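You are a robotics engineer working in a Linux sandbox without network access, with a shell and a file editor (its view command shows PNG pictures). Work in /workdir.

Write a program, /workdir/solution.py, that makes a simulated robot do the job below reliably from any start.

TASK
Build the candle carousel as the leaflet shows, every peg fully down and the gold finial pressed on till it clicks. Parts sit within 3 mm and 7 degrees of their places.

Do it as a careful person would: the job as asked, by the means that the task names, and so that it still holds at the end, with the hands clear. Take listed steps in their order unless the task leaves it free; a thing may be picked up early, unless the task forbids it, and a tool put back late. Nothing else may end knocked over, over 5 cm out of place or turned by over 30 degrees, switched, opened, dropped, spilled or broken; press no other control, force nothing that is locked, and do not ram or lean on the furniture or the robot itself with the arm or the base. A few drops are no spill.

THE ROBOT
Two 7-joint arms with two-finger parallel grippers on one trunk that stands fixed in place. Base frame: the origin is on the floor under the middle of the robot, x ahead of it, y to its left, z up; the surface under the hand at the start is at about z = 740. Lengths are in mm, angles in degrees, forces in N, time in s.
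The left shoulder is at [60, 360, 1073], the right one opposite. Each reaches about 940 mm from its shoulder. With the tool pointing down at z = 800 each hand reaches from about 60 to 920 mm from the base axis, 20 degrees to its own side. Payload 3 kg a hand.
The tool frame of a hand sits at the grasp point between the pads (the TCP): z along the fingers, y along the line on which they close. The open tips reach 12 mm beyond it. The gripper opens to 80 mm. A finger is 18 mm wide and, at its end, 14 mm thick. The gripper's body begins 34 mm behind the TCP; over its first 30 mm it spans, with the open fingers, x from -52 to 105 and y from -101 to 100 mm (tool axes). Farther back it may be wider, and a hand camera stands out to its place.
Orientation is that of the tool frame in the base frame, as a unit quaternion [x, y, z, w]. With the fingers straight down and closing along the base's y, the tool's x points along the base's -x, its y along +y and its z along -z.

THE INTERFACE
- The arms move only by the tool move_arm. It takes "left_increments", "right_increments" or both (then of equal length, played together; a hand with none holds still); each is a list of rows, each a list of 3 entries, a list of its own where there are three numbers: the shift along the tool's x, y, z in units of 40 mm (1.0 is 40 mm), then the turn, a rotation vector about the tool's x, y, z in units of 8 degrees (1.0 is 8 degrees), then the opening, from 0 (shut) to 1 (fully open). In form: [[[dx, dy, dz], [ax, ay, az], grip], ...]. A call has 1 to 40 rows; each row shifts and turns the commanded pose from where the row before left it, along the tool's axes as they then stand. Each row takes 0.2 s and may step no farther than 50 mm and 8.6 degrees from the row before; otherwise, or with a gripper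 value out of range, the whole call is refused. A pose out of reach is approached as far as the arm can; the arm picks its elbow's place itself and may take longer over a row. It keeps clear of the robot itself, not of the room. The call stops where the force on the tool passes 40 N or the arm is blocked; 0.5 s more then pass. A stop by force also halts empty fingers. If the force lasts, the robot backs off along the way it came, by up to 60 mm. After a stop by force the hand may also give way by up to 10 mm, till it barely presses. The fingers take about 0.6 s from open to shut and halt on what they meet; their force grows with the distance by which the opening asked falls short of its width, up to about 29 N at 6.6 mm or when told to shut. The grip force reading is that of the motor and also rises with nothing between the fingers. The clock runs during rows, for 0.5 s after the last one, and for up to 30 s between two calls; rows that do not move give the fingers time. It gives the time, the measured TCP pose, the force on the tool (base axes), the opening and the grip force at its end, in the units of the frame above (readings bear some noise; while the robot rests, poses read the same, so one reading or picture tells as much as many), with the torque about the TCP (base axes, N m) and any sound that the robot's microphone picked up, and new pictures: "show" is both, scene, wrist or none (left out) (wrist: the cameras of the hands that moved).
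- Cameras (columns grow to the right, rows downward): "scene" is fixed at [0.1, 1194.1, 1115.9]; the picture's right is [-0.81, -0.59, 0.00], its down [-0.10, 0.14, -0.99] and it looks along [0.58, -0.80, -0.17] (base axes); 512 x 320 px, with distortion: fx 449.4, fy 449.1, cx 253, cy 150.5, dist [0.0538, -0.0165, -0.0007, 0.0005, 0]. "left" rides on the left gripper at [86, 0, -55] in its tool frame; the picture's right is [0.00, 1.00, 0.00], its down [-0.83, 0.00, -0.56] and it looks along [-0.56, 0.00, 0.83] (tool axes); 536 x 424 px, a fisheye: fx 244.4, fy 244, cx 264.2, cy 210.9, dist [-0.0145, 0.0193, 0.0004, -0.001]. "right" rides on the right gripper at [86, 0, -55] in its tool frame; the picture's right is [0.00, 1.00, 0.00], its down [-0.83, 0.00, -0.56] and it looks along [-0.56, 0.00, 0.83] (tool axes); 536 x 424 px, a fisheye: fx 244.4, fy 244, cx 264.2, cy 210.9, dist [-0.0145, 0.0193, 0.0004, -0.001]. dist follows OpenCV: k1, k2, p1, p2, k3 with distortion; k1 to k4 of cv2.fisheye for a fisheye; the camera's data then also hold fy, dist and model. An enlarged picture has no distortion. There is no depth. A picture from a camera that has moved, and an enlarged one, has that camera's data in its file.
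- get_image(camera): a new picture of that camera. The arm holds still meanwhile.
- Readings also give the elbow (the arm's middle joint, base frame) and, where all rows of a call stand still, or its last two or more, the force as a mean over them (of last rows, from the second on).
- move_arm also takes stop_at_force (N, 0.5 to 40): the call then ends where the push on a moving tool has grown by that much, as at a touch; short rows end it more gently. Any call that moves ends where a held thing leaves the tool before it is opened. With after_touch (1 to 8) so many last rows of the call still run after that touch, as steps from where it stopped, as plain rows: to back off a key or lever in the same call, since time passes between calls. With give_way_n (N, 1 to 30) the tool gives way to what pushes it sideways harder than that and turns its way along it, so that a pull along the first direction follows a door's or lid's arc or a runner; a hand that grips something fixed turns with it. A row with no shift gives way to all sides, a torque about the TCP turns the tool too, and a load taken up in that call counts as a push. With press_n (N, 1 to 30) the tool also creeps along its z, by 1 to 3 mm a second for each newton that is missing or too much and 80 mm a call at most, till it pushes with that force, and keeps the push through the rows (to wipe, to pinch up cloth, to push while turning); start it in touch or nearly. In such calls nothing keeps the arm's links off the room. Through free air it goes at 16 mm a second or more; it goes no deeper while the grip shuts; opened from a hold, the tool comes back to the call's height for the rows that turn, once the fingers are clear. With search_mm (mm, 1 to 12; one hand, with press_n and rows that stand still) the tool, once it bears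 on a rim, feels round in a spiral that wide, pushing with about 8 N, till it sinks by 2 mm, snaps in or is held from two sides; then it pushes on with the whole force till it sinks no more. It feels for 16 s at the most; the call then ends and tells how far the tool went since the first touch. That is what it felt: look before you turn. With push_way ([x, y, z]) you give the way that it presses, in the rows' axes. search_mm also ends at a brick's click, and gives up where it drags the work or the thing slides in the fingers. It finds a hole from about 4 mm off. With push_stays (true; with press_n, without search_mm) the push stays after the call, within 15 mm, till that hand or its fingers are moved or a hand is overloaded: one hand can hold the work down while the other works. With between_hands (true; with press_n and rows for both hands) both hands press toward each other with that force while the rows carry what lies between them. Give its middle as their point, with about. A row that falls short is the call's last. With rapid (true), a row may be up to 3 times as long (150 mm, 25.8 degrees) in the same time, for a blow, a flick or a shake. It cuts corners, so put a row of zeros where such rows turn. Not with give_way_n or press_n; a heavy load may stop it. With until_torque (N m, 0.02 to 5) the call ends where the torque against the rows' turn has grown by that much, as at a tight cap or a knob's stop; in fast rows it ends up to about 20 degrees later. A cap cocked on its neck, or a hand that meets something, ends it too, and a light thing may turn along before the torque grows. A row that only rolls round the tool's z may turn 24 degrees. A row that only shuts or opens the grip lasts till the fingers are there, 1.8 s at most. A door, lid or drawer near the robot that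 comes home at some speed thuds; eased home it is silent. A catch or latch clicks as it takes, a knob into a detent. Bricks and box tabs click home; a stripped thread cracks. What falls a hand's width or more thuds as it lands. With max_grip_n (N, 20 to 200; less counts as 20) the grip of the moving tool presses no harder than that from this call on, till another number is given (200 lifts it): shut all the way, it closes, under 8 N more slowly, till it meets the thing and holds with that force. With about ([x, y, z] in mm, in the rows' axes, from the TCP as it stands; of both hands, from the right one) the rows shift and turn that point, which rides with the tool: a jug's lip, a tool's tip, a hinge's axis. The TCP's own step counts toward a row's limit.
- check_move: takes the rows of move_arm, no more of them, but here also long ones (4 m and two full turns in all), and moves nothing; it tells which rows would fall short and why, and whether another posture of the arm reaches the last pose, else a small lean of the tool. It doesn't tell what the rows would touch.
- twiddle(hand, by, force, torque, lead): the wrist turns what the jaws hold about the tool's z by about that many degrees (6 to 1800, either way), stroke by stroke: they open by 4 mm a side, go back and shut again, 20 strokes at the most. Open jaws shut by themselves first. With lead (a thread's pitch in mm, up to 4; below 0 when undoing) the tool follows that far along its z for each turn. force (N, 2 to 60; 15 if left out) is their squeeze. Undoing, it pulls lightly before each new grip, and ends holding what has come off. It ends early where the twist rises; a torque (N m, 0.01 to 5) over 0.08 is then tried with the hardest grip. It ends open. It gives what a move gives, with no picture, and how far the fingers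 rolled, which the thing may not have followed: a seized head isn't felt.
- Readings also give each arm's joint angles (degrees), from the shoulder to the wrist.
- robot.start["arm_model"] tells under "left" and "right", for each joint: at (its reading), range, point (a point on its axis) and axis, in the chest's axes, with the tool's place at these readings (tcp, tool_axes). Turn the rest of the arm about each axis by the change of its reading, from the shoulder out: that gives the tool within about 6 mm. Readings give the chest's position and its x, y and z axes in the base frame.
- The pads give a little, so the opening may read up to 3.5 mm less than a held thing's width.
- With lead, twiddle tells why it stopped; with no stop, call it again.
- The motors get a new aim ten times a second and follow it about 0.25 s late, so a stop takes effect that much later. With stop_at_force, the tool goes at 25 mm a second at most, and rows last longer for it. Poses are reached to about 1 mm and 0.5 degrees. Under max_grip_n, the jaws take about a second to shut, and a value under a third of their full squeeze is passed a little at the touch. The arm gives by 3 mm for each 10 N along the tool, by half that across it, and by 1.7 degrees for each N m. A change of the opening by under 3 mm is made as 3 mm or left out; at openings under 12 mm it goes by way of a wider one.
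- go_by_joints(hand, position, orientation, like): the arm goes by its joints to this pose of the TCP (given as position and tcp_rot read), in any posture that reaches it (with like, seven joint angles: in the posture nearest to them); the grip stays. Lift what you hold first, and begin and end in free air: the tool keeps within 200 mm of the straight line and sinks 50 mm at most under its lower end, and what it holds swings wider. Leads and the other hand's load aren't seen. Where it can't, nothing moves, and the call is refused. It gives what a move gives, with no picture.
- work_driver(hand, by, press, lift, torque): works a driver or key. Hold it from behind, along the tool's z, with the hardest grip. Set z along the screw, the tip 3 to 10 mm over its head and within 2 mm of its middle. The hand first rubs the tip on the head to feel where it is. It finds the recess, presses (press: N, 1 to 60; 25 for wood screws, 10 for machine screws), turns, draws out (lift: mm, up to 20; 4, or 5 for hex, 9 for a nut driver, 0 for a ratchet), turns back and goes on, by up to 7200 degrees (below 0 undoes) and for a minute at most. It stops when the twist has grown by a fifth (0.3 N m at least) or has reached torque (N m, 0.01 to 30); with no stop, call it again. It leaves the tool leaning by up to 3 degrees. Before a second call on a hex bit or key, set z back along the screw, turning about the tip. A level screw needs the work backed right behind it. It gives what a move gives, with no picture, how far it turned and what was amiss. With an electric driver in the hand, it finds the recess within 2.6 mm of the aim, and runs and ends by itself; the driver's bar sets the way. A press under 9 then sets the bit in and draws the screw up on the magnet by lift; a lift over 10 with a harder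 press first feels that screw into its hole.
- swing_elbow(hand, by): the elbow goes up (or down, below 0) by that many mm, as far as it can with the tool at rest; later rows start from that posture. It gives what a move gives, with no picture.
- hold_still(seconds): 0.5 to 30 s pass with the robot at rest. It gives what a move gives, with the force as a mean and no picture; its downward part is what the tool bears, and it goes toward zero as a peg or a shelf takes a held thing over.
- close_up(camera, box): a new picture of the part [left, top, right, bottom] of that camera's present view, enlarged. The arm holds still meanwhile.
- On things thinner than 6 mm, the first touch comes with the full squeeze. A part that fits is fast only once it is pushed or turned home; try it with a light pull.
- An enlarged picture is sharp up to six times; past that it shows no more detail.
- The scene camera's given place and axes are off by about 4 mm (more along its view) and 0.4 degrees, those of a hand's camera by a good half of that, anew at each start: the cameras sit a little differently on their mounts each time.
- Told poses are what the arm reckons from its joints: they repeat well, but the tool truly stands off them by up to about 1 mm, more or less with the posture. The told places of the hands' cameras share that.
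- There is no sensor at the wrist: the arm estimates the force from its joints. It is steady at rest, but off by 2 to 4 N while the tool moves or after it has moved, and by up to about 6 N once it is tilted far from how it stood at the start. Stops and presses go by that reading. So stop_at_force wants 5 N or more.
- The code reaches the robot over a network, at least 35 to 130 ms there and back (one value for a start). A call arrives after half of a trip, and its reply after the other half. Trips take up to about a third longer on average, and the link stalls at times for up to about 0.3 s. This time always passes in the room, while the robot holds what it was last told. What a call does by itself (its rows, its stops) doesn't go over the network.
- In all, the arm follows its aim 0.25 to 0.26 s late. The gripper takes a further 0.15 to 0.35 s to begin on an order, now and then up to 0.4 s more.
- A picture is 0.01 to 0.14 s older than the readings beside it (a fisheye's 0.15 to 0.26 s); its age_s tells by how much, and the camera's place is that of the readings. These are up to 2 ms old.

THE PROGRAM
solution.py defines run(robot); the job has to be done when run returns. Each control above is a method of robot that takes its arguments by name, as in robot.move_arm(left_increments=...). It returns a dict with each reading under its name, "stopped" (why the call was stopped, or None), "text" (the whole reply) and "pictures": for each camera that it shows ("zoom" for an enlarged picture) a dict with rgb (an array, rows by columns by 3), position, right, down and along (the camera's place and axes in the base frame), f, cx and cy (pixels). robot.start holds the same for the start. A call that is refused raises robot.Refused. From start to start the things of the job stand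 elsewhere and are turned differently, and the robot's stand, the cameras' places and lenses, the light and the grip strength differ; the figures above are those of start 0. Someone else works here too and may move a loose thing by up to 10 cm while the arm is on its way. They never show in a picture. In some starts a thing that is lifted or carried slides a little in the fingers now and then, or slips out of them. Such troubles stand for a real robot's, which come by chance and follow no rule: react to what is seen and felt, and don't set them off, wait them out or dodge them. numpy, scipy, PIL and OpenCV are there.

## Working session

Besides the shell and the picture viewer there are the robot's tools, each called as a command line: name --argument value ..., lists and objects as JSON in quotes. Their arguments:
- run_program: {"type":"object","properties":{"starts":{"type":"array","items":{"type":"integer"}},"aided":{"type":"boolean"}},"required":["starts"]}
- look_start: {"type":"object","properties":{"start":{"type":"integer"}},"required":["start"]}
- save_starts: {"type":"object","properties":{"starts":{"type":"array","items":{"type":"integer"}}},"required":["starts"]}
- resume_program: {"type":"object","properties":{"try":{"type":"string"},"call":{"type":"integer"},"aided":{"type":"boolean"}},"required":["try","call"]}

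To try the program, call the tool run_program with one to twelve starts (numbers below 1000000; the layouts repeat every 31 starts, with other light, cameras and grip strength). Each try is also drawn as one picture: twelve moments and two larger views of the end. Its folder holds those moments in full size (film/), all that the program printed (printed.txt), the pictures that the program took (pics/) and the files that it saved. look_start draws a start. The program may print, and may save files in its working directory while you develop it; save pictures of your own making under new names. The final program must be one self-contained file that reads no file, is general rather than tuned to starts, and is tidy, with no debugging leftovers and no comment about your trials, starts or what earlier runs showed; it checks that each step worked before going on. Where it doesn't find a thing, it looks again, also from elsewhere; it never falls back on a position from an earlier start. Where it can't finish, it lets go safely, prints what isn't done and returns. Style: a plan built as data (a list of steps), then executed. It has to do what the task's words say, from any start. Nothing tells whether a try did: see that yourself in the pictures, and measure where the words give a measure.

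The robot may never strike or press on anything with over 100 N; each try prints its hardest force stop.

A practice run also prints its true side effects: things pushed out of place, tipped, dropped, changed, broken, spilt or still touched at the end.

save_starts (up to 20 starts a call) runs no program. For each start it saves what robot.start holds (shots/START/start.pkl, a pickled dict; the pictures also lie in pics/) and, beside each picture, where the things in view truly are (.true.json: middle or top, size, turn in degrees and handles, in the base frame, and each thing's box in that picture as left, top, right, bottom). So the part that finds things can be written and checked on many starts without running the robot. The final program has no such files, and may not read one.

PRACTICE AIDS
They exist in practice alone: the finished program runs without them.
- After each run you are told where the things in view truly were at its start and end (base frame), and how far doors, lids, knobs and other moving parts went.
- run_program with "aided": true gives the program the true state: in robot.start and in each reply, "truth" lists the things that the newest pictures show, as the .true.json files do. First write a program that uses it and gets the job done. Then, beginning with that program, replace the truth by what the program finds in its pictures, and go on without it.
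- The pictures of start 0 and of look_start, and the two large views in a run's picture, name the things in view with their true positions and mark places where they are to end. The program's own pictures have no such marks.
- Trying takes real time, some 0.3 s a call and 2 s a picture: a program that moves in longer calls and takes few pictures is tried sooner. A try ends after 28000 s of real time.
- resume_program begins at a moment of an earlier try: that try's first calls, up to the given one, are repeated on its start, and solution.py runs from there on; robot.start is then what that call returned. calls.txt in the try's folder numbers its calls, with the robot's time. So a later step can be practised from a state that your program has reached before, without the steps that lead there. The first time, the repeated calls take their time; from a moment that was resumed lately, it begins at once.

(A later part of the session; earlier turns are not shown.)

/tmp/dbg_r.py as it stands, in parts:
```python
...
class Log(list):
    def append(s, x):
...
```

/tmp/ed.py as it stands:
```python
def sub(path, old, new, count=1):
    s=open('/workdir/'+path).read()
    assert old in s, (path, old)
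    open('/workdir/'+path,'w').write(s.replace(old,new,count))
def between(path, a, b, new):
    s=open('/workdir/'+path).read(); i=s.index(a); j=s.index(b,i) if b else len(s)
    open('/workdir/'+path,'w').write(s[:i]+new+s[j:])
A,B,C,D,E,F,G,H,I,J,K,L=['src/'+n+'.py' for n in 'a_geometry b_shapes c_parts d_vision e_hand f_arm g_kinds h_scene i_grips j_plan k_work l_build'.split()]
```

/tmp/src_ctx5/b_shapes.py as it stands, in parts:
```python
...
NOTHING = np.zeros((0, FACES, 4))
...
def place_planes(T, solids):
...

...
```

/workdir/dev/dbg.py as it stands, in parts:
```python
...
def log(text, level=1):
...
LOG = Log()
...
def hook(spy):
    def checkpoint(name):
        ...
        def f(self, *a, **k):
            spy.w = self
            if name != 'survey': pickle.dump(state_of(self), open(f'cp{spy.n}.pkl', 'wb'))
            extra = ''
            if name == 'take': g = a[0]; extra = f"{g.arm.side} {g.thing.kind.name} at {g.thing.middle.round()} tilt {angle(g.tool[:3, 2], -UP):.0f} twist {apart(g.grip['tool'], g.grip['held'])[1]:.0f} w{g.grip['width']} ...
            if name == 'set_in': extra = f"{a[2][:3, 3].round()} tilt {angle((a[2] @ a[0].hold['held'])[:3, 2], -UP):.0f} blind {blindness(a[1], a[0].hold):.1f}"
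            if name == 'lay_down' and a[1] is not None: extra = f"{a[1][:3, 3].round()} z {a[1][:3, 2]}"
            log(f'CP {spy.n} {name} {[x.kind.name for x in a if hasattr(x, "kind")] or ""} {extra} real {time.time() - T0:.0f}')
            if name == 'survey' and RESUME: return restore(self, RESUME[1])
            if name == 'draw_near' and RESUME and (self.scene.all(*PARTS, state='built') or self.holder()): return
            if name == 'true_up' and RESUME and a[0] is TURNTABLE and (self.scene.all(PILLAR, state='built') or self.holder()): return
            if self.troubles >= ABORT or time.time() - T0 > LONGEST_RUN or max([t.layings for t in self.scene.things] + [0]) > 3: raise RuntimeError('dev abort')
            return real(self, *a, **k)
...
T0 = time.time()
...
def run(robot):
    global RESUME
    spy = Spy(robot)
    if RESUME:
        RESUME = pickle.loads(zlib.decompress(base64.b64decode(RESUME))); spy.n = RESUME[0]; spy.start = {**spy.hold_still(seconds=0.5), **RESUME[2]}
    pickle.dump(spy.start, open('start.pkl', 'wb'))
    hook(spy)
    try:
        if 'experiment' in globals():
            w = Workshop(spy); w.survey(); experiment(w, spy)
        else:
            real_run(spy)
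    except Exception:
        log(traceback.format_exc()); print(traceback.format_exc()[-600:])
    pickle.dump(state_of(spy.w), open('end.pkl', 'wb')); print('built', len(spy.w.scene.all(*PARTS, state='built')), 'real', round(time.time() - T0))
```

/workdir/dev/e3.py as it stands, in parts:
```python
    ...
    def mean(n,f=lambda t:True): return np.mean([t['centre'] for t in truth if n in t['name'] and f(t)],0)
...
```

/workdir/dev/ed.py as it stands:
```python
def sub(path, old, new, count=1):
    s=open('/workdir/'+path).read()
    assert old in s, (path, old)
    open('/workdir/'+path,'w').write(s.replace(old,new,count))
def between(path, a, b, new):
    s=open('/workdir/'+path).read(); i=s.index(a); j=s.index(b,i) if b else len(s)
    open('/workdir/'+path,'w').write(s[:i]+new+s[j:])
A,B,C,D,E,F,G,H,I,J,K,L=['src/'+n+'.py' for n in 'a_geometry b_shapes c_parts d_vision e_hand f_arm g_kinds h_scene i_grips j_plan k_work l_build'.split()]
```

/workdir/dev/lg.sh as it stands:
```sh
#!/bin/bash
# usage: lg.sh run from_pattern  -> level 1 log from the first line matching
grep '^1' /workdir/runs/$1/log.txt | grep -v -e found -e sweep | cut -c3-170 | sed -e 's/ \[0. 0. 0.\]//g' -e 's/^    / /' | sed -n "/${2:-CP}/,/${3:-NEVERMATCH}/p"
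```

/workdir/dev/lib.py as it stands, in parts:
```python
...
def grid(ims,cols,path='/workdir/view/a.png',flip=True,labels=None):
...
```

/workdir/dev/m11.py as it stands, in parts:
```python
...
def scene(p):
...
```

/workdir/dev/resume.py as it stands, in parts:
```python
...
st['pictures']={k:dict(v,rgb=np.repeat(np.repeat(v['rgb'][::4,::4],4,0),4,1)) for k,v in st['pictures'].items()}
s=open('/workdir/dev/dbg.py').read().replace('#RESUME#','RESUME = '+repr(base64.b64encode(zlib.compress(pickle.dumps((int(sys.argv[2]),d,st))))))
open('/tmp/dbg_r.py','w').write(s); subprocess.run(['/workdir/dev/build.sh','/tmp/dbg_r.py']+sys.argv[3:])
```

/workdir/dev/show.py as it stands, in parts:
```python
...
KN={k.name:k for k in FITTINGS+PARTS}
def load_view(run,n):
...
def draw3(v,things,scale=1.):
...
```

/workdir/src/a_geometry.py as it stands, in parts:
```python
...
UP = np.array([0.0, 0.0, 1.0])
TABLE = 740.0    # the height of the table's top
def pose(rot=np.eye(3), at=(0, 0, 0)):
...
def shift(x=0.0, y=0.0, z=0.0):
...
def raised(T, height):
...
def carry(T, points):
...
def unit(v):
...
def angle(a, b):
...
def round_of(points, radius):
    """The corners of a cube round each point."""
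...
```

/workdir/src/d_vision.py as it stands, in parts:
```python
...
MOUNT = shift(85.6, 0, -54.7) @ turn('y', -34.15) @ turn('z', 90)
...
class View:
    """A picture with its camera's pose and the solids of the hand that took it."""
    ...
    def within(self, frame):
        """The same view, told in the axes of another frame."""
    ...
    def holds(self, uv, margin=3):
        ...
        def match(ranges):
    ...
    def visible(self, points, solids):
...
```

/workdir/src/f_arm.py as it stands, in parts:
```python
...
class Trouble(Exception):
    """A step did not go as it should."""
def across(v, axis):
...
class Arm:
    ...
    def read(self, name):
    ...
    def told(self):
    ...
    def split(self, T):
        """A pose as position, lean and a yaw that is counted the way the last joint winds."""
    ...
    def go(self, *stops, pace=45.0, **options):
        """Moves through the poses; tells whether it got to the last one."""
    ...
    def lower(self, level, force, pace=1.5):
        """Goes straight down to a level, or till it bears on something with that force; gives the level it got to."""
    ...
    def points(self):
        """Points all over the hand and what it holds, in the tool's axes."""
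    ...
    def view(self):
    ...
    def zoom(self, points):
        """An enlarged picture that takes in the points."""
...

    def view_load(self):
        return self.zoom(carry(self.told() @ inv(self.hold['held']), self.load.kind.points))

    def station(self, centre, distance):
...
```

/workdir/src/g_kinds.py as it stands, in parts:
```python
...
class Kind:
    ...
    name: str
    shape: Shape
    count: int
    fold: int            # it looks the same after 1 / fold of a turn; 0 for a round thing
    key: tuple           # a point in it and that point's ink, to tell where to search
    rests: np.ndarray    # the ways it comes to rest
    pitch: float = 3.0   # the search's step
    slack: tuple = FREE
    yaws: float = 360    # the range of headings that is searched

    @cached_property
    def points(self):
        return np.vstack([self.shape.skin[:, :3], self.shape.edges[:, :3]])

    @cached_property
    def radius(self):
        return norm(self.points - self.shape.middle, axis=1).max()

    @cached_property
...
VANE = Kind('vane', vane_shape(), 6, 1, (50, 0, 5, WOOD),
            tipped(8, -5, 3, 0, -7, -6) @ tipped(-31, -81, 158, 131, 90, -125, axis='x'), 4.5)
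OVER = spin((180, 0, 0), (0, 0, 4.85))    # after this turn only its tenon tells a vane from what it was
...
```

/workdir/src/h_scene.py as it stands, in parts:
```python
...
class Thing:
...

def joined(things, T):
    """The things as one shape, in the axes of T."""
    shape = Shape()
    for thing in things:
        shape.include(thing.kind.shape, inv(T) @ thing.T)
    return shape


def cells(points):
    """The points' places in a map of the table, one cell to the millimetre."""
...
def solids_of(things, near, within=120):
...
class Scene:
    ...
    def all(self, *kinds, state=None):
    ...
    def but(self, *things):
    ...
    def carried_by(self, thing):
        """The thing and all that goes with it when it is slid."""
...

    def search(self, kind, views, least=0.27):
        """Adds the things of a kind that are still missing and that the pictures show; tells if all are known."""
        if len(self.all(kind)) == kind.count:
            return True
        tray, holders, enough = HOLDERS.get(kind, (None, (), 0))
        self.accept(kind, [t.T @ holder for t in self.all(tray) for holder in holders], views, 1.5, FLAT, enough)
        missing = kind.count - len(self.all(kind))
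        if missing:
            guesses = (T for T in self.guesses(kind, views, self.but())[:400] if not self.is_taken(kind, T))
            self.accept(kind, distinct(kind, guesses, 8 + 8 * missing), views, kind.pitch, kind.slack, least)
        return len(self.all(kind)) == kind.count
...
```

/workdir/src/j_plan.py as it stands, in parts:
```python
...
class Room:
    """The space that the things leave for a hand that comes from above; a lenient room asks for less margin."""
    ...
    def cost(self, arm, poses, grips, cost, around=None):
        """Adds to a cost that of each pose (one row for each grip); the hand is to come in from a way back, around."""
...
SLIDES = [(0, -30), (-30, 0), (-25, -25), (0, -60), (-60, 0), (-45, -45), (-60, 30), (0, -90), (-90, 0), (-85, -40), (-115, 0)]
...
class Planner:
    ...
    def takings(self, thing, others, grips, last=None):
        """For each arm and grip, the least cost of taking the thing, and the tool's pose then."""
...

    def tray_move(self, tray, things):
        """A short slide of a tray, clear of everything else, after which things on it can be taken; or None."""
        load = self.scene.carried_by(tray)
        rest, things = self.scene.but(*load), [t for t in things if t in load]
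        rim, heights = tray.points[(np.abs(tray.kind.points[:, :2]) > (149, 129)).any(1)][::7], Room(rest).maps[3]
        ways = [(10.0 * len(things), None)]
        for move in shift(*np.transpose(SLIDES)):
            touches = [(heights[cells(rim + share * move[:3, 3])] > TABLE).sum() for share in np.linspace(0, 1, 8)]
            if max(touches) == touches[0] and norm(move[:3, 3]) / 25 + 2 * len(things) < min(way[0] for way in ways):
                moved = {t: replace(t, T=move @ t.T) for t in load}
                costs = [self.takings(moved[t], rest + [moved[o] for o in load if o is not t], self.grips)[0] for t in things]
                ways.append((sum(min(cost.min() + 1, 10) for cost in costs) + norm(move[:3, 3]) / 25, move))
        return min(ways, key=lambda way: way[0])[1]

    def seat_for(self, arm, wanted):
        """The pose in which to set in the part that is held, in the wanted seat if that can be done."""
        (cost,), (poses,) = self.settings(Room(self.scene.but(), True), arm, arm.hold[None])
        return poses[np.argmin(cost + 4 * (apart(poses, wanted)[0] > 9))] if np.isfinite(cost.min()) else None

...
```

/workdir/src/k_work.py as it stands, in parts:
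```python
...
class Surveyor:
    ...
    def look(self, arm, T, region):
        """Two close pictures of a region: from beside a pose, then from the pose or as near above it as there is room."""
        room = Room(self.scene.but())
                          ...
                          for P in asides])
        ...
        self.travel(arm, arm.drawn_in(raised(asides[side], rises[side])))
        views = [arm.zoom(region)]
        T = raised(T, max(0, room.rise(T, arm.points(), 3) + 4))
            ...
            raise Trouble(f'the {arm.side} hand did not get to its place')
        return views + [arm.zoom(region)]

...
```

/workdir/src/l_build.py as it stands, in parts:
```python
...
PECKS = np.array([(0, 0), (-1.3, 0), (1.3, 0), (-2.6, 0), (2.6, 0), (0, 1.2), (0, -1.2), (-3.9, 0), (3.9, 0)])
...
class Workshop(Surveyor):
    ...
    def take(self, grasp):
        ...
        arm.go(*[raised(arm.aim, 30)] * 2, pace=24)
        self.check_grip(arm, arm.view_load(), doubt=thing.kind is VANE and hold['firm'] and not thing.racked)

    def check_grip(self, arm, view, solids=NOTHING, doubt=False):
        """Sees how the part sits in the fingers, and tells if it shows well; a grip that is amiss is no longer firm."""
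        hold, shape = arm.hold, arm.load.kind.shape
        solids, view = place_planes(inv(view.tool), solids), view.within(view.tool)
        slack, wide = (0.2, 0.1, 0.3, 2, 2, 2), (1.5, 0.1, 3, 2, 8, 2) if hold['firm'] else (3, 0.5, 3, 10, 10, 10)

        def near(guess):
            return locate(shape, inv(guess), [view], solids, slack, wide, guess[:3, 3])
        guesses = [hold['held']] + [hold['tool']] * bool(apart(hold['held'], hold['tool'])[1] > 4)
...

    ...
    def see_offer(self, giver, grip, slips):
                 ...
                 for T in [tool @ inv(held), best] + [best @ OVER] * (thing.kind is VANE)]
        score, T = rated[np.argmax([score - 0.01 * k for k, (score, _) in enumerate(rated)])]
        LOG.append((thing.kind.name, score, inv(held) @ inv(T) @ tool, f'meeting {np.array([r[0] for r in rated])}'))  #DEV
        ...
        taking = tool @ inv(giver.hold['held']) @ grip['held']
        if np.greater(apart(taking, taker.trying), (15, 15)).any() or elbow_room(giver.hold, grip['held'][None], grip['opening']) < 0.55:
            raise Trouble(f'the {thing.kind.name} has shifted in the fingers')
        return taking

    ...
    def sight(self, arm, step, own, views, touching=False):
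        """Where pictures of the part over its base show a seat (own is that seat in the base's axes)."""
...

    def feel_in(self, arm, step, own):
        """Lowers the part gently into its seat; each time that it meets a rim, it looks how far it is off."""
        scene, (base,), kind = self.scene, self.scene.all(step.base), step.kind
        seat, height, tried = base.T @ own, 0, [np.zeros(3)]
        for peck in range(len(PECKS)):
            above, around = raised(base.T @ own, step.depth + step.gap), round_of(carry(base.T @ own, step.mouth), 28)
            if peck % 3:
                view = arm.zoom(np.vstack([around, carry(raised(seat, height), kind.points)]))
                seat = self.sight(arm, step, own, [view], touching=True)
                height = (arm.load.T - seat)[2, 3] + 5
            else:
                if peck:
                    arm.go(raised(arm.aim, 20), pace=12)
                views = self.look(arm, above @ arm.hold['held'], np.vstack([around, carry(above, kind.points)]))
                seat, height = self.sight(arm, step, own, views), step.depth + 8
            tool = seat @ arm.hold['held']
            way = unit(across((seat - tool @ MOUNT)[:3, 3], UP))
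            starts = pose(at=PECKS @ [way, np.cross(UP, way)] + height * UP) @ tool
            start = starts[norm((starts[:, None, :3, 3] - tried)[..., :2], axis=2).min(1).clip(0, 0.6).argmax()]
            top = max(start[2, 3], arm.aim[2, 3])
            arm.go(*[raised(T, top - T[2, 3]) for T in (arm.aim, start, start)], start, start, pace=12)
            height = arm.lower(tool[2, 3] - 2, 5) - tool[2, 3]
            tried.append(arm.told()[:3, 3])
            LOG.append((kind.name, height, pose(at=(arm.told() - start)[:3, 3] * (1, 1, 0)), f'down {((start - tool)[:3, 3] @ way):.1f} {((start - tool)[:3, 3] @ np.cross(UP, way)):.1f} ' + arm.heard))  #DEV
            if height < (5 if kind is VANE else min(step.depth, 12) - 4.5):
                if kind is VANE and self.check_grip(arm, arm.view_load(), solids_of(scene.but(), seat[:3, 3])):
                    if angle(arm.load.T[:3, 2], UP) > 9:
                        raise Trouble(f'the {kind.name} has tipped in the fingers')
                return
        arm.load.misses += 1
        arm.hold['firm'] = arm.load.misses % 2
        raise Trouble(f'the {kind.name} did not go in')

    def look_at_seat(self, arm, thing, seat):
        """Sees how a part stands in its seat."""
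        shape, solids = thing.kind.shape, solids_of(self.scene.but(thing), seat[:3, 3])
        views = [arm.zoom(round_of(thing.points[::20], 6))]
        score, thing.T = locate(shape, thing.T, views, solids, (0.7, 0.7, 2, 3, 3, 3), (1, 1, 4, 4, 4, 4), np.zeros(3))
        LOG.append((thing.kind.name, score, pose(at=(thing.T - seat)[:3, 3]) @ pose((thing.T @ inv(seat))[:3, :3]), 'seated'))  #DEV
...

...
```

View /workdir/view/a.png

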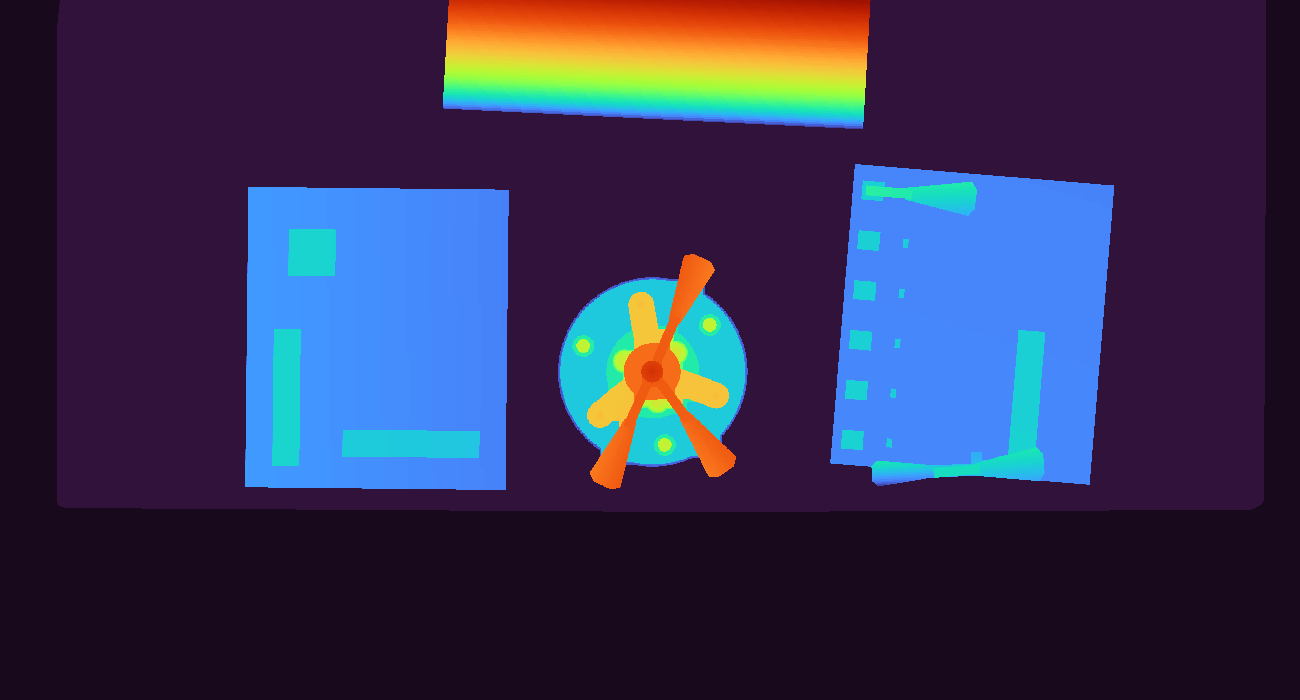

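```bash
cd /workdir && for k in vane snowman candle pillar hub finial turntable canopy; do echo -n "$k survey: "; for f in runs/02[3-7]_*/log.txt; do awk '/CP .* draw_near/{exit} /found '$k' /{print $4}' $f; done | sort -n | head -14 | tr '\n' ' '; echo; echo -n "   later: "; for f in runs/02[3-7]_*/log.txt; do awk -v f=$(basename $(dirname $f)) '/CP .* draw_near/{on=1} on&&/found '$k' /{print $4 "(" substr(f,10) ")"}' $f; done | sort -n | tr '\n' ' '; echo; done; for k in vane snowman candle pillar hub finial turntable canopy; do echo -n "$k review: "; grep -h "review $k" runs/02[3-7]_*/log.txt | awk '{print $4}' | sort -n | head -24 | tr '\n' ' '; echo; done
```

```text
vane survey: 0.52 0.54 0.54 0.55 0.56 0.56 0.56 0.56 0.56 0.57 0.57 0.57 0.57 0.57 
   later: 0.28(32) 0.29(73) 0.30(54) 0.32(37) 0.32(73) 0.33(73) 0.33(73) 0.34(73) 0.63(0) 
snowman survey: 0.39 0.39 0.40 0.40 0.41 0.41 0.42 0.42 0.43 0.43 0.44 0.45 0.45 0.46 
   later: 0.29(33) 0.57(83) 
candle survey: 0.34 0.35 0.38 0.47 0.51 0.51 0.52 0.53 0.55 0.55 0.55 0.56 0.56 0.56 
   later: 0.39(32) 0.45(32) 0.49(33) 
pillar survey: 0.20 0.34 0.34 0.35 0.36 0.36 0.36 0.37 0.38 0.38 0.38 0.38 0.39 0.40 
   later: 0.24(28) 0.39(28) 
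hub survey: 0.65 0.68 0.68 0.72 0.74 0.74 0.74 0.78 0.78 0.78 0.78 0.79 0.79 0.79 
   later: 0.74(60) 0.77(52) 0.78(83) 0.79(83) 0.81(54) 
finial survey: 0.29 0.42 0.42 0.45 0.45 0.46 0.48 0.53 0.54 0.54 0.56 0.58 0.59 0.59 
   later: 0.71(33) 
turntable survey: 0.64 0.65 0.65 0.68 0.69 0.71 0.73 0.74 0.74 0.77 0.77 0.77 0.78 0.78 
   later: 
canopy survey: 0.63 0.66 0.68 0.70 0.70 0.72 0.73 0.74 0.75 0.75 0.76 0.76 0.76 0.77 
   later: 
vane review: 0.07 0.08 0.12 0.14 0.23 0.24 0.25 0.25 0.28 0.29 0.31 0.33 0.37 0.43 0.45 0.52 0.59 0.59 0.64 0.66 0.66 0.69 0.71 0.72 
snowman review: 0.08 0.13 0.56 0.58 0.64 0.65 0.66 0.68 0.68 0.68 0.68 0.68 0.68 0.69 0.70 0.70 0.71 0.71 0.71 0.71 0.71 0.72 0.72 0.72 
candle review: 0.10 0.25 0.30 0.30 0.30 0.34 0.35 0.36 0.36 0.37 0.37 0.37 0.37 0.38 0.39 0.41 0.42 0.43 0.44 0.45 0.46 0.46 0.46 0.47 
pillar review: 0.47 0.51 0.57 0.62 0.81 0.81 0.81 0.82 0.82 0.82 0.83 0.83 0.83 0.83 0.83 0.83 0.83 0.83 0.83 0.83 0.83 0.83 0.83 0.83 
hub review: 0.01 0.01 0.02 0.02 0.90 0.90 0.90 0.90 0.91 0.91 0.91 0.91 0.92 0.92 0.92 0.92 0.92 0.92 0.92 0.92 0.93 0.93 0.93 
finial review: 0.70 0.73 0.74 0.74 0.75 0.80 0.80 0.80 0.80 0.81 0.81 0.82 0.83 0.83 0.84 0.85 0.87 0.87 0.87 0.88 
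turntable review: 0.70 0.71 0.73 0.74 0.77 0.78 0.78 0.79 0.79 0.79 0.80 0.81 0.82 0.82 0.83 0.83 0.84 0.85 0.85 
canopy review: 0.77 0.77 0.78 0.79 0.80 0.80 0.80 0.80 0.81 0.81 0.81 0.82 0.83 0.83 0.83 0.84 0.84 
```

```bash
cd /workdir && for s in 58 63 68 83 50 60 57; do echo "== $s"; dev/lg.sh 027_start$s | grep -B5 -A3 'TROUBLE' | cut -c1-170; done | head -220
```

```text
== 58
 review snowman 0.68 [507.1 509.4 753. ] [-98.9 -23.2 -79.3]
CP 161 take  left snowman at [528. 534. 750.] tilt 48 twist 0 w19 firm True [-7.41  0.   43.41] real 1378
 grip w18.6 snowman 0.56 [-0.3 -0.7 -0.1] [-0.8  0.6 -0.5]
CP 168 set_in ['snowman'] [649.  69. 762.] tilt 46 blind 0.0 real 1394
 grip w18.6 snowman 0.14 [0.4 0.1 0.1] [ 0.1 -0.5  0. ]
 TROUBLE the snowman has shifted in the fingers 0.00
CP 174 lay_down  [610. 497. 754.] z [ 0.    1.   -0.07] real 1419
CP 180 fetch ['snowman']  real 1456
 review snowman 0.75 [609.1 497.6 752.2] [-74.   68.5  63.4]
== 63
CP 471 take  left vane at [ 580. -224.  747.] tilt 14 twist 49 w10 firm False [ 1.  0. 12.] real 2584
 grip w8.3 vane 0.56 [ 0.6  0.2 -0. ] [ 0.3 -3.1  0.1]
CP 478 hand_over   real 2610
 meeting [0.39 0.39 0.39] vane 0.39 [-0.5 -1.1  3.6] [-1.  -1.5 -1.2]
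 meeting [0.47 0.47 0.5 ] vane 0.50 [-0.6  0.4  8.8] [-179.9   -2.1   -5.6]
 TROUBLE the vane has shifted in the fingers 0.00
CP 487 hand_over   real 2650
CP 489 unwind   real 2659
  #491 t983.9 l n0 [ 683.1 -186.9 1090.1] F[ 0.5  4.2 -0.1] w8.3 q[ 30  42   3  78 105  62  56]    JOINTS
 meeting [0.59 0.59 0.63] vane 0.63 [-1.7 -0.2  9.9] [-178.9    0.    -5.7]
 TROUBLE the vane has shifted in the fingers 0.00
CP 496 hand_over   real 2698
 meeting [0.5  0.5  0.48] vane 0.50 [ 1.9 -1.2  0.4] [-2.4 -0.7 -1.8]
 meeting [0.58 0.58 0.58] vane 0.58 [-0.6  0.5  0.4] [ 0.1 -1.8 -3.2]
== 68
CP 527 set_in ['vane'] [605.  83. 892.] tilt 15 blind 0.0 real 3054
 grip w8.4 vane 0.53 [ 0.1  0.  -0.2] [ 0.3 -0.4  0.1]
 base hub 0.69 [-0.3 -0.1  0.7] [-2.5  0.2 -0.1]
 down 0.0 0.0  vane 12.79 [ 0.3 -0.7 -0. ]
 grip w8.4 vane 0.37 [  0.7   0.6 -14. ] [ 0.7 -7.4 -0.5]
 TROUBLE the vane has shifted in the fingers 0.00
CP 539 set_in ['vane'] [605.  83. 893.] tilt 8 blind 0.0 real 3133
 grip w8.4 vane 0.57 [ 0.9 -0.4 14. ] [-0.6 12.5  0.3]
 TROUBLE the vane has shifted in the fingers 0.00
CP 545 hand_over   real 3157
 meeting [0.42 0.38 0.4 ] vane 0.42 [-0.3 -1.2  1.9] [-0.6  4.7 -0.4]
 meeting [0.45 0.45 0.41] vane 0.45 [-0.2  0.1  0.1] [-0.1  0.1 -0.1]
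== 83
 grip w18.5 snowman 0.52 [-0.   0.2  0.1] [0.1 0.1 1.1]
CP 138 lay_down   real 1171
CP 143 fetch ['snowman']  real 1186
 review snowman 0.08 [785.6 479.5 734.6] [ 10.7  24.  -83.2]
 again snowman 0.28 [793.3 427.5 741.7] [-57.8  40.4  68.9]
 TROUBLE a snowman is not where it was 0.00
CP 148 look_for   real 1198
CP 148 scan   real 1198
 correct left tray 0.52 [800.5 281.5 740.5] [ 0.1  0.4 -2. ]
--
CP 455 fetch ['hub']  real 2412
 review hub 0.91 [ 906.4 -360.8  748.6] [ -0.    0.1 105.2]
CP 462 take  right hub at [ 906. -361.  760.] tilt 30 twist 0 w56 firm True [ 0.71  0.71 16.73] real 2443
 grip w46.3 hub 0.10 [  4.5   4.2 -15.4] [ 18.7 -21.2   3.4]
CP 469 lay_down  [ 710. -497.  748.] z [-0.   -0.24  0.97] real 2461
 TROUBLE a part slipped out of the right hand 0.00
CP 471 look_for   real 2470
CP 471 scan   real 2470
CP 485 fetch ['hub']  real 2500
 review hub 0.02 [ 899.9 -355.6  749.6] [-10.5  -3.8 102.5]
 again hub 0.02 [ 899.9 -355.6  749.6] [-10.5  -3.8 102.5]
 TROUBLE a hub is not where it was 0.00
CP 490 look_for   real 2520
CP 490 scan   real 2520
 correct right tray 0.54 [ 795.4 -308.1  740.3] [0.6 0.3 0.2]
--
CP 609 set_in ['vane'] [705.   4. 893.] tilt 16 blind 0.0 real 3030
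 grip w9.2 vane 0.53 [-0.   0.1  0.1] [1.3 0.1 0.3]
 base hub 0.78 [0.6 0.2 0.3] [ 0.5 -2.2  0.1]
 down 0.0 0.0  vane 9.72 [ 1.   0.2 -0. ]
 grip w8.9 vane 0.02 [-0.1 -0.3  0.2] [-0.3  0.5  0.6]
 TROUBLE the vane has shifted in the fingers 0.00
CP 620 hand_over   real 3111
 meeting [0.55 0.55 0.4 ] vane 0.55 [-0.7  0.1  1.4] [ 6.9 -3.1 -2.2]
 meeting [0.45 0.45 0.42] vane 0.45 [-0.   0.2 -0.5] [-0.4  0.4  0.1]
--
 meeting [0.68 0.68 0.61] vane 0.68 [-1.3  1.8  3.4] [-0.4  0.3 -0.2]
 meeting [0.77 0.77 0.69] vane 0.77 [ 0.1 -0.7 -0.7] [-0.4  0.3 -0.6]
 grip w9.2 vane 0.75 [-0.1  0.1  0.4] [ 0.1  0.4 -0.2]
CP 714 set_in ['vane'] [679. -17. 893.] tilt 8 blind 0.0 real 3624
 grip w9.1 vane 0.43 [-2.8 -0.1 -0.6] [-0.  19.9  0.2]
 TROUBLE the vane has shifted in the fingers 0.00
CP 722 hand_over   real 3668
 meeting [0.14 0.51 0.37] vane 0.51 [ 4.7  0.9 10. ] [ 1.7 22.5  3.1]
 TROUBLE the vane has shifted in the fingers 0.00
CP 727 set_in ['vane'] [679. -17. 893.] tilt 6 blind 0.0 real 3696
 grip w9.1 vane 0.30 [-1.   2.6 -1. ] [ 0.8  1.5 -2.7]
 base hub 0.70 [ 0.9 -0.8 -0.5] [-1.4 -1.4 -0. ]
== 50
CP 46 shove ['plinth', 'plinth']  real 822
 base plinth 0.01 [-0.5  0.8 -0.1] [-0.   0.  -0.2]
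CP 51 scan   real 840
 correct plinth 0.01 [773.6  76.1 739.2] [  0.1   0.4 -50.2]
 correct plinth 0.70 [708.  101.  739.7] [  0.2   0.2 -49.5]
 TROUBLE the plinth is not where it was 0.00
CP 65 draw_near   real 874
CP 65 shove ['plinth', 'plinth']  real 874
 base plinth 0.65 [ 0.5 -1.1 -0.6] [-0.2  0.1 -0. ]
== 60
 down 0.0 0.0  canopy -0.22 [ 0.7 -0.7 -0. ]
 seated canopy 0.75 [-0.2 -0.2 -0.2] [-0.  -0.1 -0.2]
CP 340 fetch ['hub']  real 2020
 review hub 0.01 [ 861.9 -302.7  745.5] [  7.7  -4.6 136.4]
 again hub 0.01 [ 861.9 -302.7  745.5] [  7.7  -4.6 136.4]
 TROUBLE a hub is not where it was 0.00
CP 347 look_for   real 2041
CP 347 scan   real 2041
 correct right tray 0.52 [ 747.3 -158.6  739.7] [ 0.4  0.1 -0.1]
== 57
```

```bash
cd /workdir && cat > /tmp/s.py <<'E'
exec(open('/workdir/dev/show.py').read().split("if __name__")[0])
import re,glob
rows=[]
for f in sorted(glob.glob('/workdir/runs/027_start*/log.txt')):
    run=f.split('/')[-2]; n=None; ctx=''
    for l in open(f):
        m=re.match(r'2 +#(\d+) picture',l)
        if m: n=m[1]
        if l.startswith('1 CP'): ctx=l.split()[3]
        m=re.match(r'1 +grip w\S+ (\w+) (\S+)',l)
        if m and ctx=='set_in':
            pic,T,hand,tool,side,st=pickle.load(open(f'/workdir/runs/{run}/v{n}.pkl','rb'))
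            v=View(dict(pic,rgb=pic['rgb']),T,hand,tool)
            th=[Thing(KN[a],T,s) for a,T,s,b in st['things']]
            _,_,l_,g=st['arms'][side=='right']
            if l_ is None: continue
            t=th[l_]; P=carry(tool@inv(g['held']),t.kind.points[::9])
            so=solids_of([o for o in th if o.state in('loose','built')],P.mean(0))
            rows.append((v.visible(P,so).sum()/max(1,v.visible(P,NOTHING).sum()),float(m[2]),m[1],run[4:],n))
for r in sorted(rows):
    if r[0]<0.8 or r[1]<0.4: print(f'{r[0]:.2f}',*r[1:])
print(len(rows))
E
python /tmp/s.py
```

```text
0.00 0.0 vane start58 600
0.01 0.09 vane start58 639
0.01 0.0 vane start83 660
0.03 0.09 vane start68 587
0.03 0.0 vane start83 737
0.10 0.02 vane start83 619
0.13 0.05 vane start63 438
0.21 0.24 vane start83 776
0.23 0.18 vane start60 486
0.36 0.37 vane start68 538
0.38 0.33 vane start68 414
0.48 0.06 vane start73 546
0.60 0.61 vane start60 462
0.62 0.59 vane start68 498
0.63 0.56 vane start58 543
0.65 0.61 vane start68 442
0.66 0.57 vane start63 538
0.66 0.53 vane start58 465
0.67 0.61 vane start73 520
0.67 0.64 vane start50 481
0.68 0.66 vane start50 504
0.71 0.51 vane start73 497
0.71 0.57 vane start68 469
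0.71 0.6 vane start73 456
0.71 0.62 vane start60 439
0.72 0.68 vane start63 577
0.73 0.61 vane start50 554
0.73 0.59 vane start50 578
0.73 0.59 vane start50 530
0.73 0.44 vane start60 535
0.73 0.62 vane start68 611
0.73 0.58 vane start63 461
0.74 0.68 vane start63 390
0.74 0.63 vane start58 493
0.75 0.65 vane start60 511
0.76 0.7 vane start83 799
0.76 0.39 vane start50 615
0.76 0.53 vane start63 414
0.76 0.62 vane start83 684
0.77 0.62 vane start58 518
0.77 0.43 vane start60 571
0.77 0.62 vane start83 593
0.78 0.56 vane start73 703
0.79 0.57 vane start73 707
0.79 0.61 vane start73 719
0.79 0.51 vane start73 687
0.79 0.61 vane start73 723
1.00 0.14 snowman start58 173
1.00 0.24 snowman start60 145
1.00 0.3 vane start83 734
1.00 0.39 snowman start68 150
194
```

```bash
cd /workdir && cat > /tmp/s.py <<'E'
exec(open('/workdir/dev/show.py').read().split("if __name__")[0])
ims=[];lab=[]
for run,n in (('027_start58',173),('027_start60',145),('027_start83',734)):
    v=load_view(run,n); ims.append(draw3(v,v.things,0.9)); lab.append(f'{run} {n}')
grid(ims,3,labels=lab)
E
python /tmp/s.py
```

```text
(no output)
```

View /workdir/view/a.png

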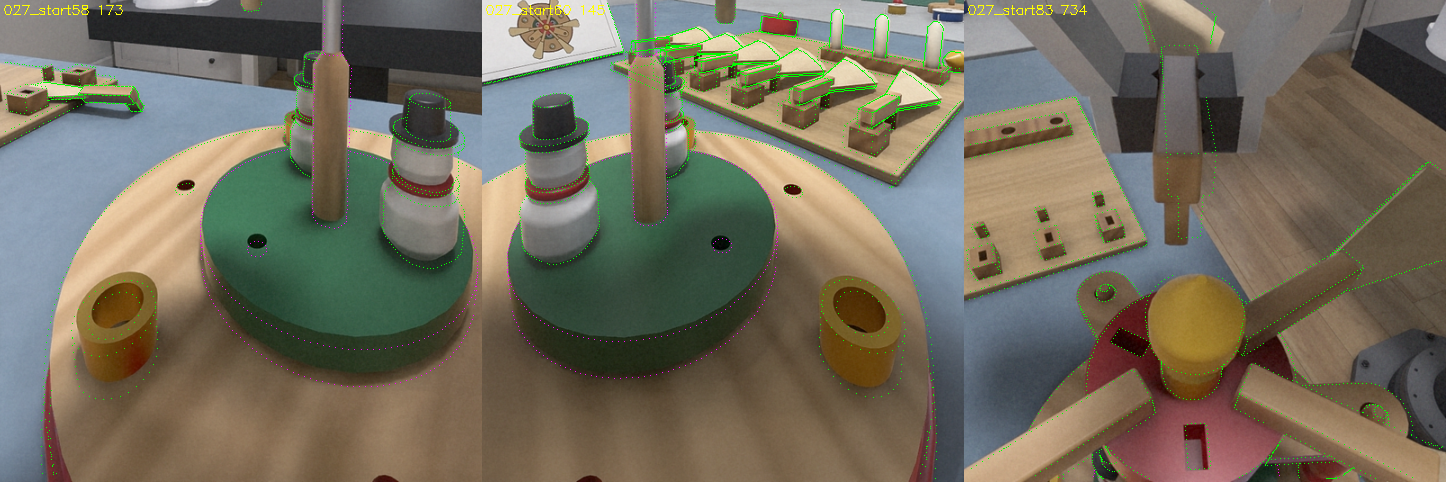

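```bash
cd /workdir && cat > /tmp/e.py <<'E'
exec(open('/workdir/dev/ed.py').read())
sub(F,'''    def view_load(self):
        return self.zoom(carry(self.told() @ inv(self.hold['held']), self.load.kind.points))
''','''    def close_view(self, *regions):
        """An enlarged picture that takes in the regions and what the hand holds."""
        load = [carry(self.told() @ inv(self.hold['held']), self.load.kind.points)] if self.load else []
        return self.zoom(np.vstack([*regions, *load]))
''')
sub(K,'views = [arm.zoom(region)]','views = [arm.close_view(region)]')
sub(K,'return views + [arm.zoom(region)]','return views + [arm.close_view(region)]')
s=open(L).read().replace('view_load()','close_view()'); open(L,'w').write(s)
sub(L,'''        solids, view = place_planes(inv(view.tool), solids), view.within(view.tool)
''','''        solids, view = place_planes(inv(view.tool), solids), view.within(view.tool)
        points = carry(inv(hold['held']), arm.load.kind.points[::9])
        if view.visible(points, solids).sum() < 0.55 * view.visible(points, NOTHING).sum():
            return False
''')
between(L,'    def feel_in(','    def look_at_seat(','''    def feel_in(self, arm, step, own):
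        """Lowers the part gently into its seat; each time that it meets a rim, it looks how far it is off."""
        scene, (base,), kind = self.scene, self.scene.all(step.base), step.kind
        touch, tried = [], [np.zeros(3)]
        for peck in range(len(PECKS)):
            around = round_of(carry(base.T @ own, step.mouth), 28)
            if touch and peck % 3:
                seat = self.sight(arm, step, own, touch, touching=True)
                height = (arm.load.T - seat)[2, 3] + 5
            else:
                if peck:
                    arm.go(raised(arm.aim, 20), pace=12)
                views = self.look(arm, raised(base.T @ own, step.depth + step.gap) @ arm.hold['held'], around)
                seat, height = self.sight(arm, step, own, views), step.depth + 8
            tool = seat @ arm.hold['held']
            way = unit(across((seat - tool @ MOUNT)[:3, 3], UP))
            starts = pose(at=PECKS @ [way, np.cross(UP, way)] + height * UP) @ tool
            start = starts[norm((starts[:, None, :3, 3] - tried)[..., :2], axis=2).min(1).clip(0, 0.6).argmax()]
            top = max(start[2, 3], arm.aim[2, 3])
            arm.go(*[raised(T, top - T[2, 3]) for T in (arm.aim, start, start)], start, start, pace=12)
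            height = arm.lower(tool[2, 3] - 2, 5) - tool[2, 3]
            tried.append(arm.told()[:3, 3])
            LOG.append((kind.name, height, pose(at=(arm.told() - start)[:3, 3] * (1, 1, 0)), f'down {((start - tool)[:3, 3] @ way):.1f} {((start - tool)[:3, 3] @ np.cross(UP, way)):.1f} ' + arm.heard))  #DEV
            if kind is not VANE and height < min(step.depth, 12) - 4.5:
                return
            touch = [arm.close_view(around)]
            if kind is VANE:    # it tips in the fingers so easily that the hand may sink although the tenon does not
                if not self.check_grip(arm, touch[0], solids_of(scene.but(), seat[:3, 3])):
                    touch = []
                elif angle(arm.load.T[:3, 2], UP) > 9:
                    raise Trouble(f'the {kind.name} has tipped in the fingers')
                if height < (5 if touch else 2.5):
                    return
        arm.load.misses += 1
        arm.hold['firm'] = arm.load.misses % 2
        raise Trouble(f'the {kind.name} did not go in')

''')
sub(L,"score, T = rated[np.argmax([score - 0.01 * k for k, (score, _) in enumerate(rated)])]",
      "score, T = rated[np.argmax([score - doubt for (score, _), doubt in zip(rated, (0, 0.01, 0.06))])]")
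sub(L,'''grip['opening']) < 0.55:
''','''grip['opening']) < 0.55:
            giver.hold['firm'] = False
''')
between(J,'    def tray_move(','    def seat_for(','''    def tray_move(self, tray, things):
        """A short slide of a tray, clear of everything else, after which things on it can be taken; or None."""
        load = self.scene.carried_by(tray)
        rest, things = self.scene.but(*load), [t for t in things if t in load]
        rim, heights = tray.points[(np.abs(tray.kind.points[:, :2]) > (149, 129)).any(1)][::7], Room(rest).maps[3]
        overhang, ways = beyond(tray, np.vstack([t.points for t in load])), [(10.0 * len(things), None)]
        for move in shift(*np.transpose(SLIDES)):
            swept = np.vstack([rim, overhang]) + np.linspace(0, 1, 8)[1:, None, None] * move[:3, 3]
            clear = (heights[cells(beyond(tray, swept))] == TABLE).all() and self.scene.table[cells(carry(move, overhang))].all()
            if clear and norm(move[:3, 3]) / 25 + 2 * len(things) < min(way[0] for way in ways):
                moved = {t: replace(t, T=move @ t.T) for t in load}
                costs = [self.takings(moved[t], rest + [moved[o] for o in load if o is not t], self.grips)[0] for t in things]
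                ways.append((sum(min(cost.min() + 1, 10) for cost in costs) + norm(move[:3, 3]) / 25, move))
        return min(ways, key=lambda way: way[0])[1]

''')
sub(H,'''def joined(things, T):''','''def beyond(tray, points):
    """Those of the points that are not over a tray."""
    return points[(np.abs(carry(inv(tray.T), points))[..., :2] > (153, 133)).any(-1)]


def joined(things, T):''')
sub(G,"    yaws: float = 360    # the range of headings that is searched\n","    yaws: float = 360    # the range of headings that is searched\n    least: float = 0.27  # how well pictures must bear out a find\n")
sub(G,"axis='x'), 4.5)","axis='x'), 4.5, least=0.38)")
sub(H,"def search(self, kind, views, least=0.27):","def search(self, kind, views, least=None):")
sub(H,"kind.pitch, kind.slack, least)","kind.pitch, kind.slack, least or kind.least)")
sub('/workdir/dev/dbg.py',"'real', round(time.time() - T0))","'real', round(time.time() - T0), 'MB', __import__('resource').getrusage(0).ru_maxrss // 1024)")
sub('/workdir/dev/dbg.py',"real {time.time() - T0:.0f}')","real {time.time() - T0:.0f} MB {__import__(\"resource\").getrusage(0).ru_maxrss // 1024}')")
E
python /tmp/e.py; cat src/a_geometry.py | sed -n 1,113p; grep -n 'beyond' src/*.py
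```

```text
"""Builds the candle carousel: finds each part with the hand cameras, plans a grasp, sets it in and checks it."""
from copy import copy
from dataclasses import dataclass, replace
from functools import cache, cached_property
from itertools import product as combinations

import cv2
import numpy as np
from numpy.linalg import inv, norm
from scipy.ndimage import maximum_filter1d
from scipy.optimize import linear_sum_assignment
from scipy.spatial import ConvexHull, cKDTree
from scipy.spatial.transform import Rotation

# ---------------------------------------------------------------- geometry (stacks of 4 x 4 poses; mm, degrees)

UP = np.array([0.0, 0.0, 1.0])
TABLE = 740.0    # the height of the table's top


def pose(rot=np.eye(3), at=(0, 0, 0)):
    T = np.zeros(np.broadcast_shapes(np.shape(rot)[:-2], np.shape(at)[:-1]) + (4, 4))
    T[..., :3, :3], T[..., :3, 3], T[..., 3, 3] = rot, at, 1
    return T


def shift(x=0.0, y=0.0, z=0.0):
    return pose(at=np.stack(np.broadcast_arrays(x, y, z), -1))


def spin(vector, about=(0, 0, 0)):
    """The turn by a rotation vector about a point."""
    vector, about = np.radians(vector), np.asarray(about, float)
    R = Rotation.from_rotvec(vector.reshape(-1, 3)).as_matrix().reshape(vector.shape + (3,))
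    return pose(R, about - (R @ about[..., None])[..., 0])


def turn(axis, degrees):
    return spin(np.multiply.outer(degrees, np.eye(3)['xyz'.index(axis)]))


def raised(T, height):
    return shift(z=height) @ T


def product(*stacks):
    """Every way of chaining one pose from each stack."""
    T = np.eye(4)[None]
    for stack in stacks:
        T = (T[:, None] @ np.reshape(stack, (1, -1, 4, 4))).reshape(-1, 4, 4)
    return T


def carry(T, points):
    points = np.asarray(points, float)
    return points @ np.swapaxes(T[..., :3, :3], -1, -2) + (T[..., :3, 3] if points.ndim == 1 else T[..., None, :3, 3])


def unit(v):
    return v / np.maximum(norm(v, axis=-1, keepdims=True), 1e-9)


def angle(a, b):
    return np.degrees(np.arccos(np.clip(np.sum(unit(a) * unit(b), -1), -1, 1)))


def rotation_of(T):
    vectors = Rotation.from_matrix(T[..., :3, :3].reshape(-1, 3, 3)).as_rotvec()
    return np.degrees(vectors).reshape(T.shape[:-2] + (3,))


def swing(a, b):
    """The smallest rotation vector that takes direction a to direction b."""
    return unit(np.cross(a, b)) * angle(a, b)[..., None]


def apart(A, B):
    """The distance and the angle between poses."""
    between = inv(A) @ B
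    return norm(between[..., :3, 3], axis=-1), norm(rotation_of(between), axis=-1)


def heading(T):
    return np.degrees(np.arctan2(T[..., 1, 0], T[..., 0, 0]))


def wrap(degrees, period=360):
    return (degrees + period / 2) % period - period / 2


def ring(radius, count, start=0.0):
    a = np.radians(start) + np.arange(count) * 2 * np.pi / count
    return radius * np.stack([np.cos(a), np.sin(a)], 1)


def round_about(count, start=0.0):
    return turn('z', start + np.arange(count) * 360 / count)


def corners(x, y, z):
    return np.array([(a, b, c) for a in x for b in y for c in z], float)


def round_of(points, radius):
    """The corners of a cube round each point."""
    return (np.reshape(points, (-1, 1, 3)) + corners(*[(-radius, radius)] * 3)).reshape(-1, 3)


def prism(outline, z0, z1):
    return np.array([(x, y, z) for z in (z0, z1) for x, y in outline], float)


SAME, DOWN = pose(), turn('y', 180)
src/f_arm.py:77:        """How near the poses are to the arm's limits; infinite beyond them."""
src/h_scene.py:41:def beyond(tray, points):
src/j_plan.py:221:        overhang, ways = beyond(tray, np.vstack([t.points for t in load])), [(10.0 * len(things), None)]
src/j_plan.py:224:            clear = (heights[cells(beyond(tray, swept))] == TABLE).all() and self.scene.table[cells(carry(move, overhang))].all()
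src/l_build.py:13:    beyond = np.max([norm((ends - arm.shoulder)[:, :2], axis=1) for arm in arms], 0) - 720
src/l_build.py:14:    cost = np.maximum(beyond, 0) + 0.1 * norm(moves, axis=1) + 0.3 * np.maximum(125 - free[cells(ends)], 0)Traceback (most recent call last):
  File "/tmp/e.py", line 88, in <module>
    sub('/workdir/dev/dbg.py',"'real', round(time.time() - T0))","'real', round(time.time() - T0), 'MB', __import__('resource').getrusage(0).ru_maxrss // 1024)")
    ~~~^^^^^^^^^^^^^^^^^^^^^^^^^^^^^^^^^^^^^^^^^^^^^^^^^^^^^^^^^^^^^^^^^^^^^^^^^^^^^^^^^^^^^^^^^^^^^^^^^^^^^^^^^^^^^^^^^^^^^^^^^^^^^^^^^^^^^^^^^^^^^^^^^^^^^^^^^^
  File "<string>", line 2, in sub
FileNotFoundError: [Errno 2] No such file or directory: '/workdir//workdir/dev/dbg.py'
```

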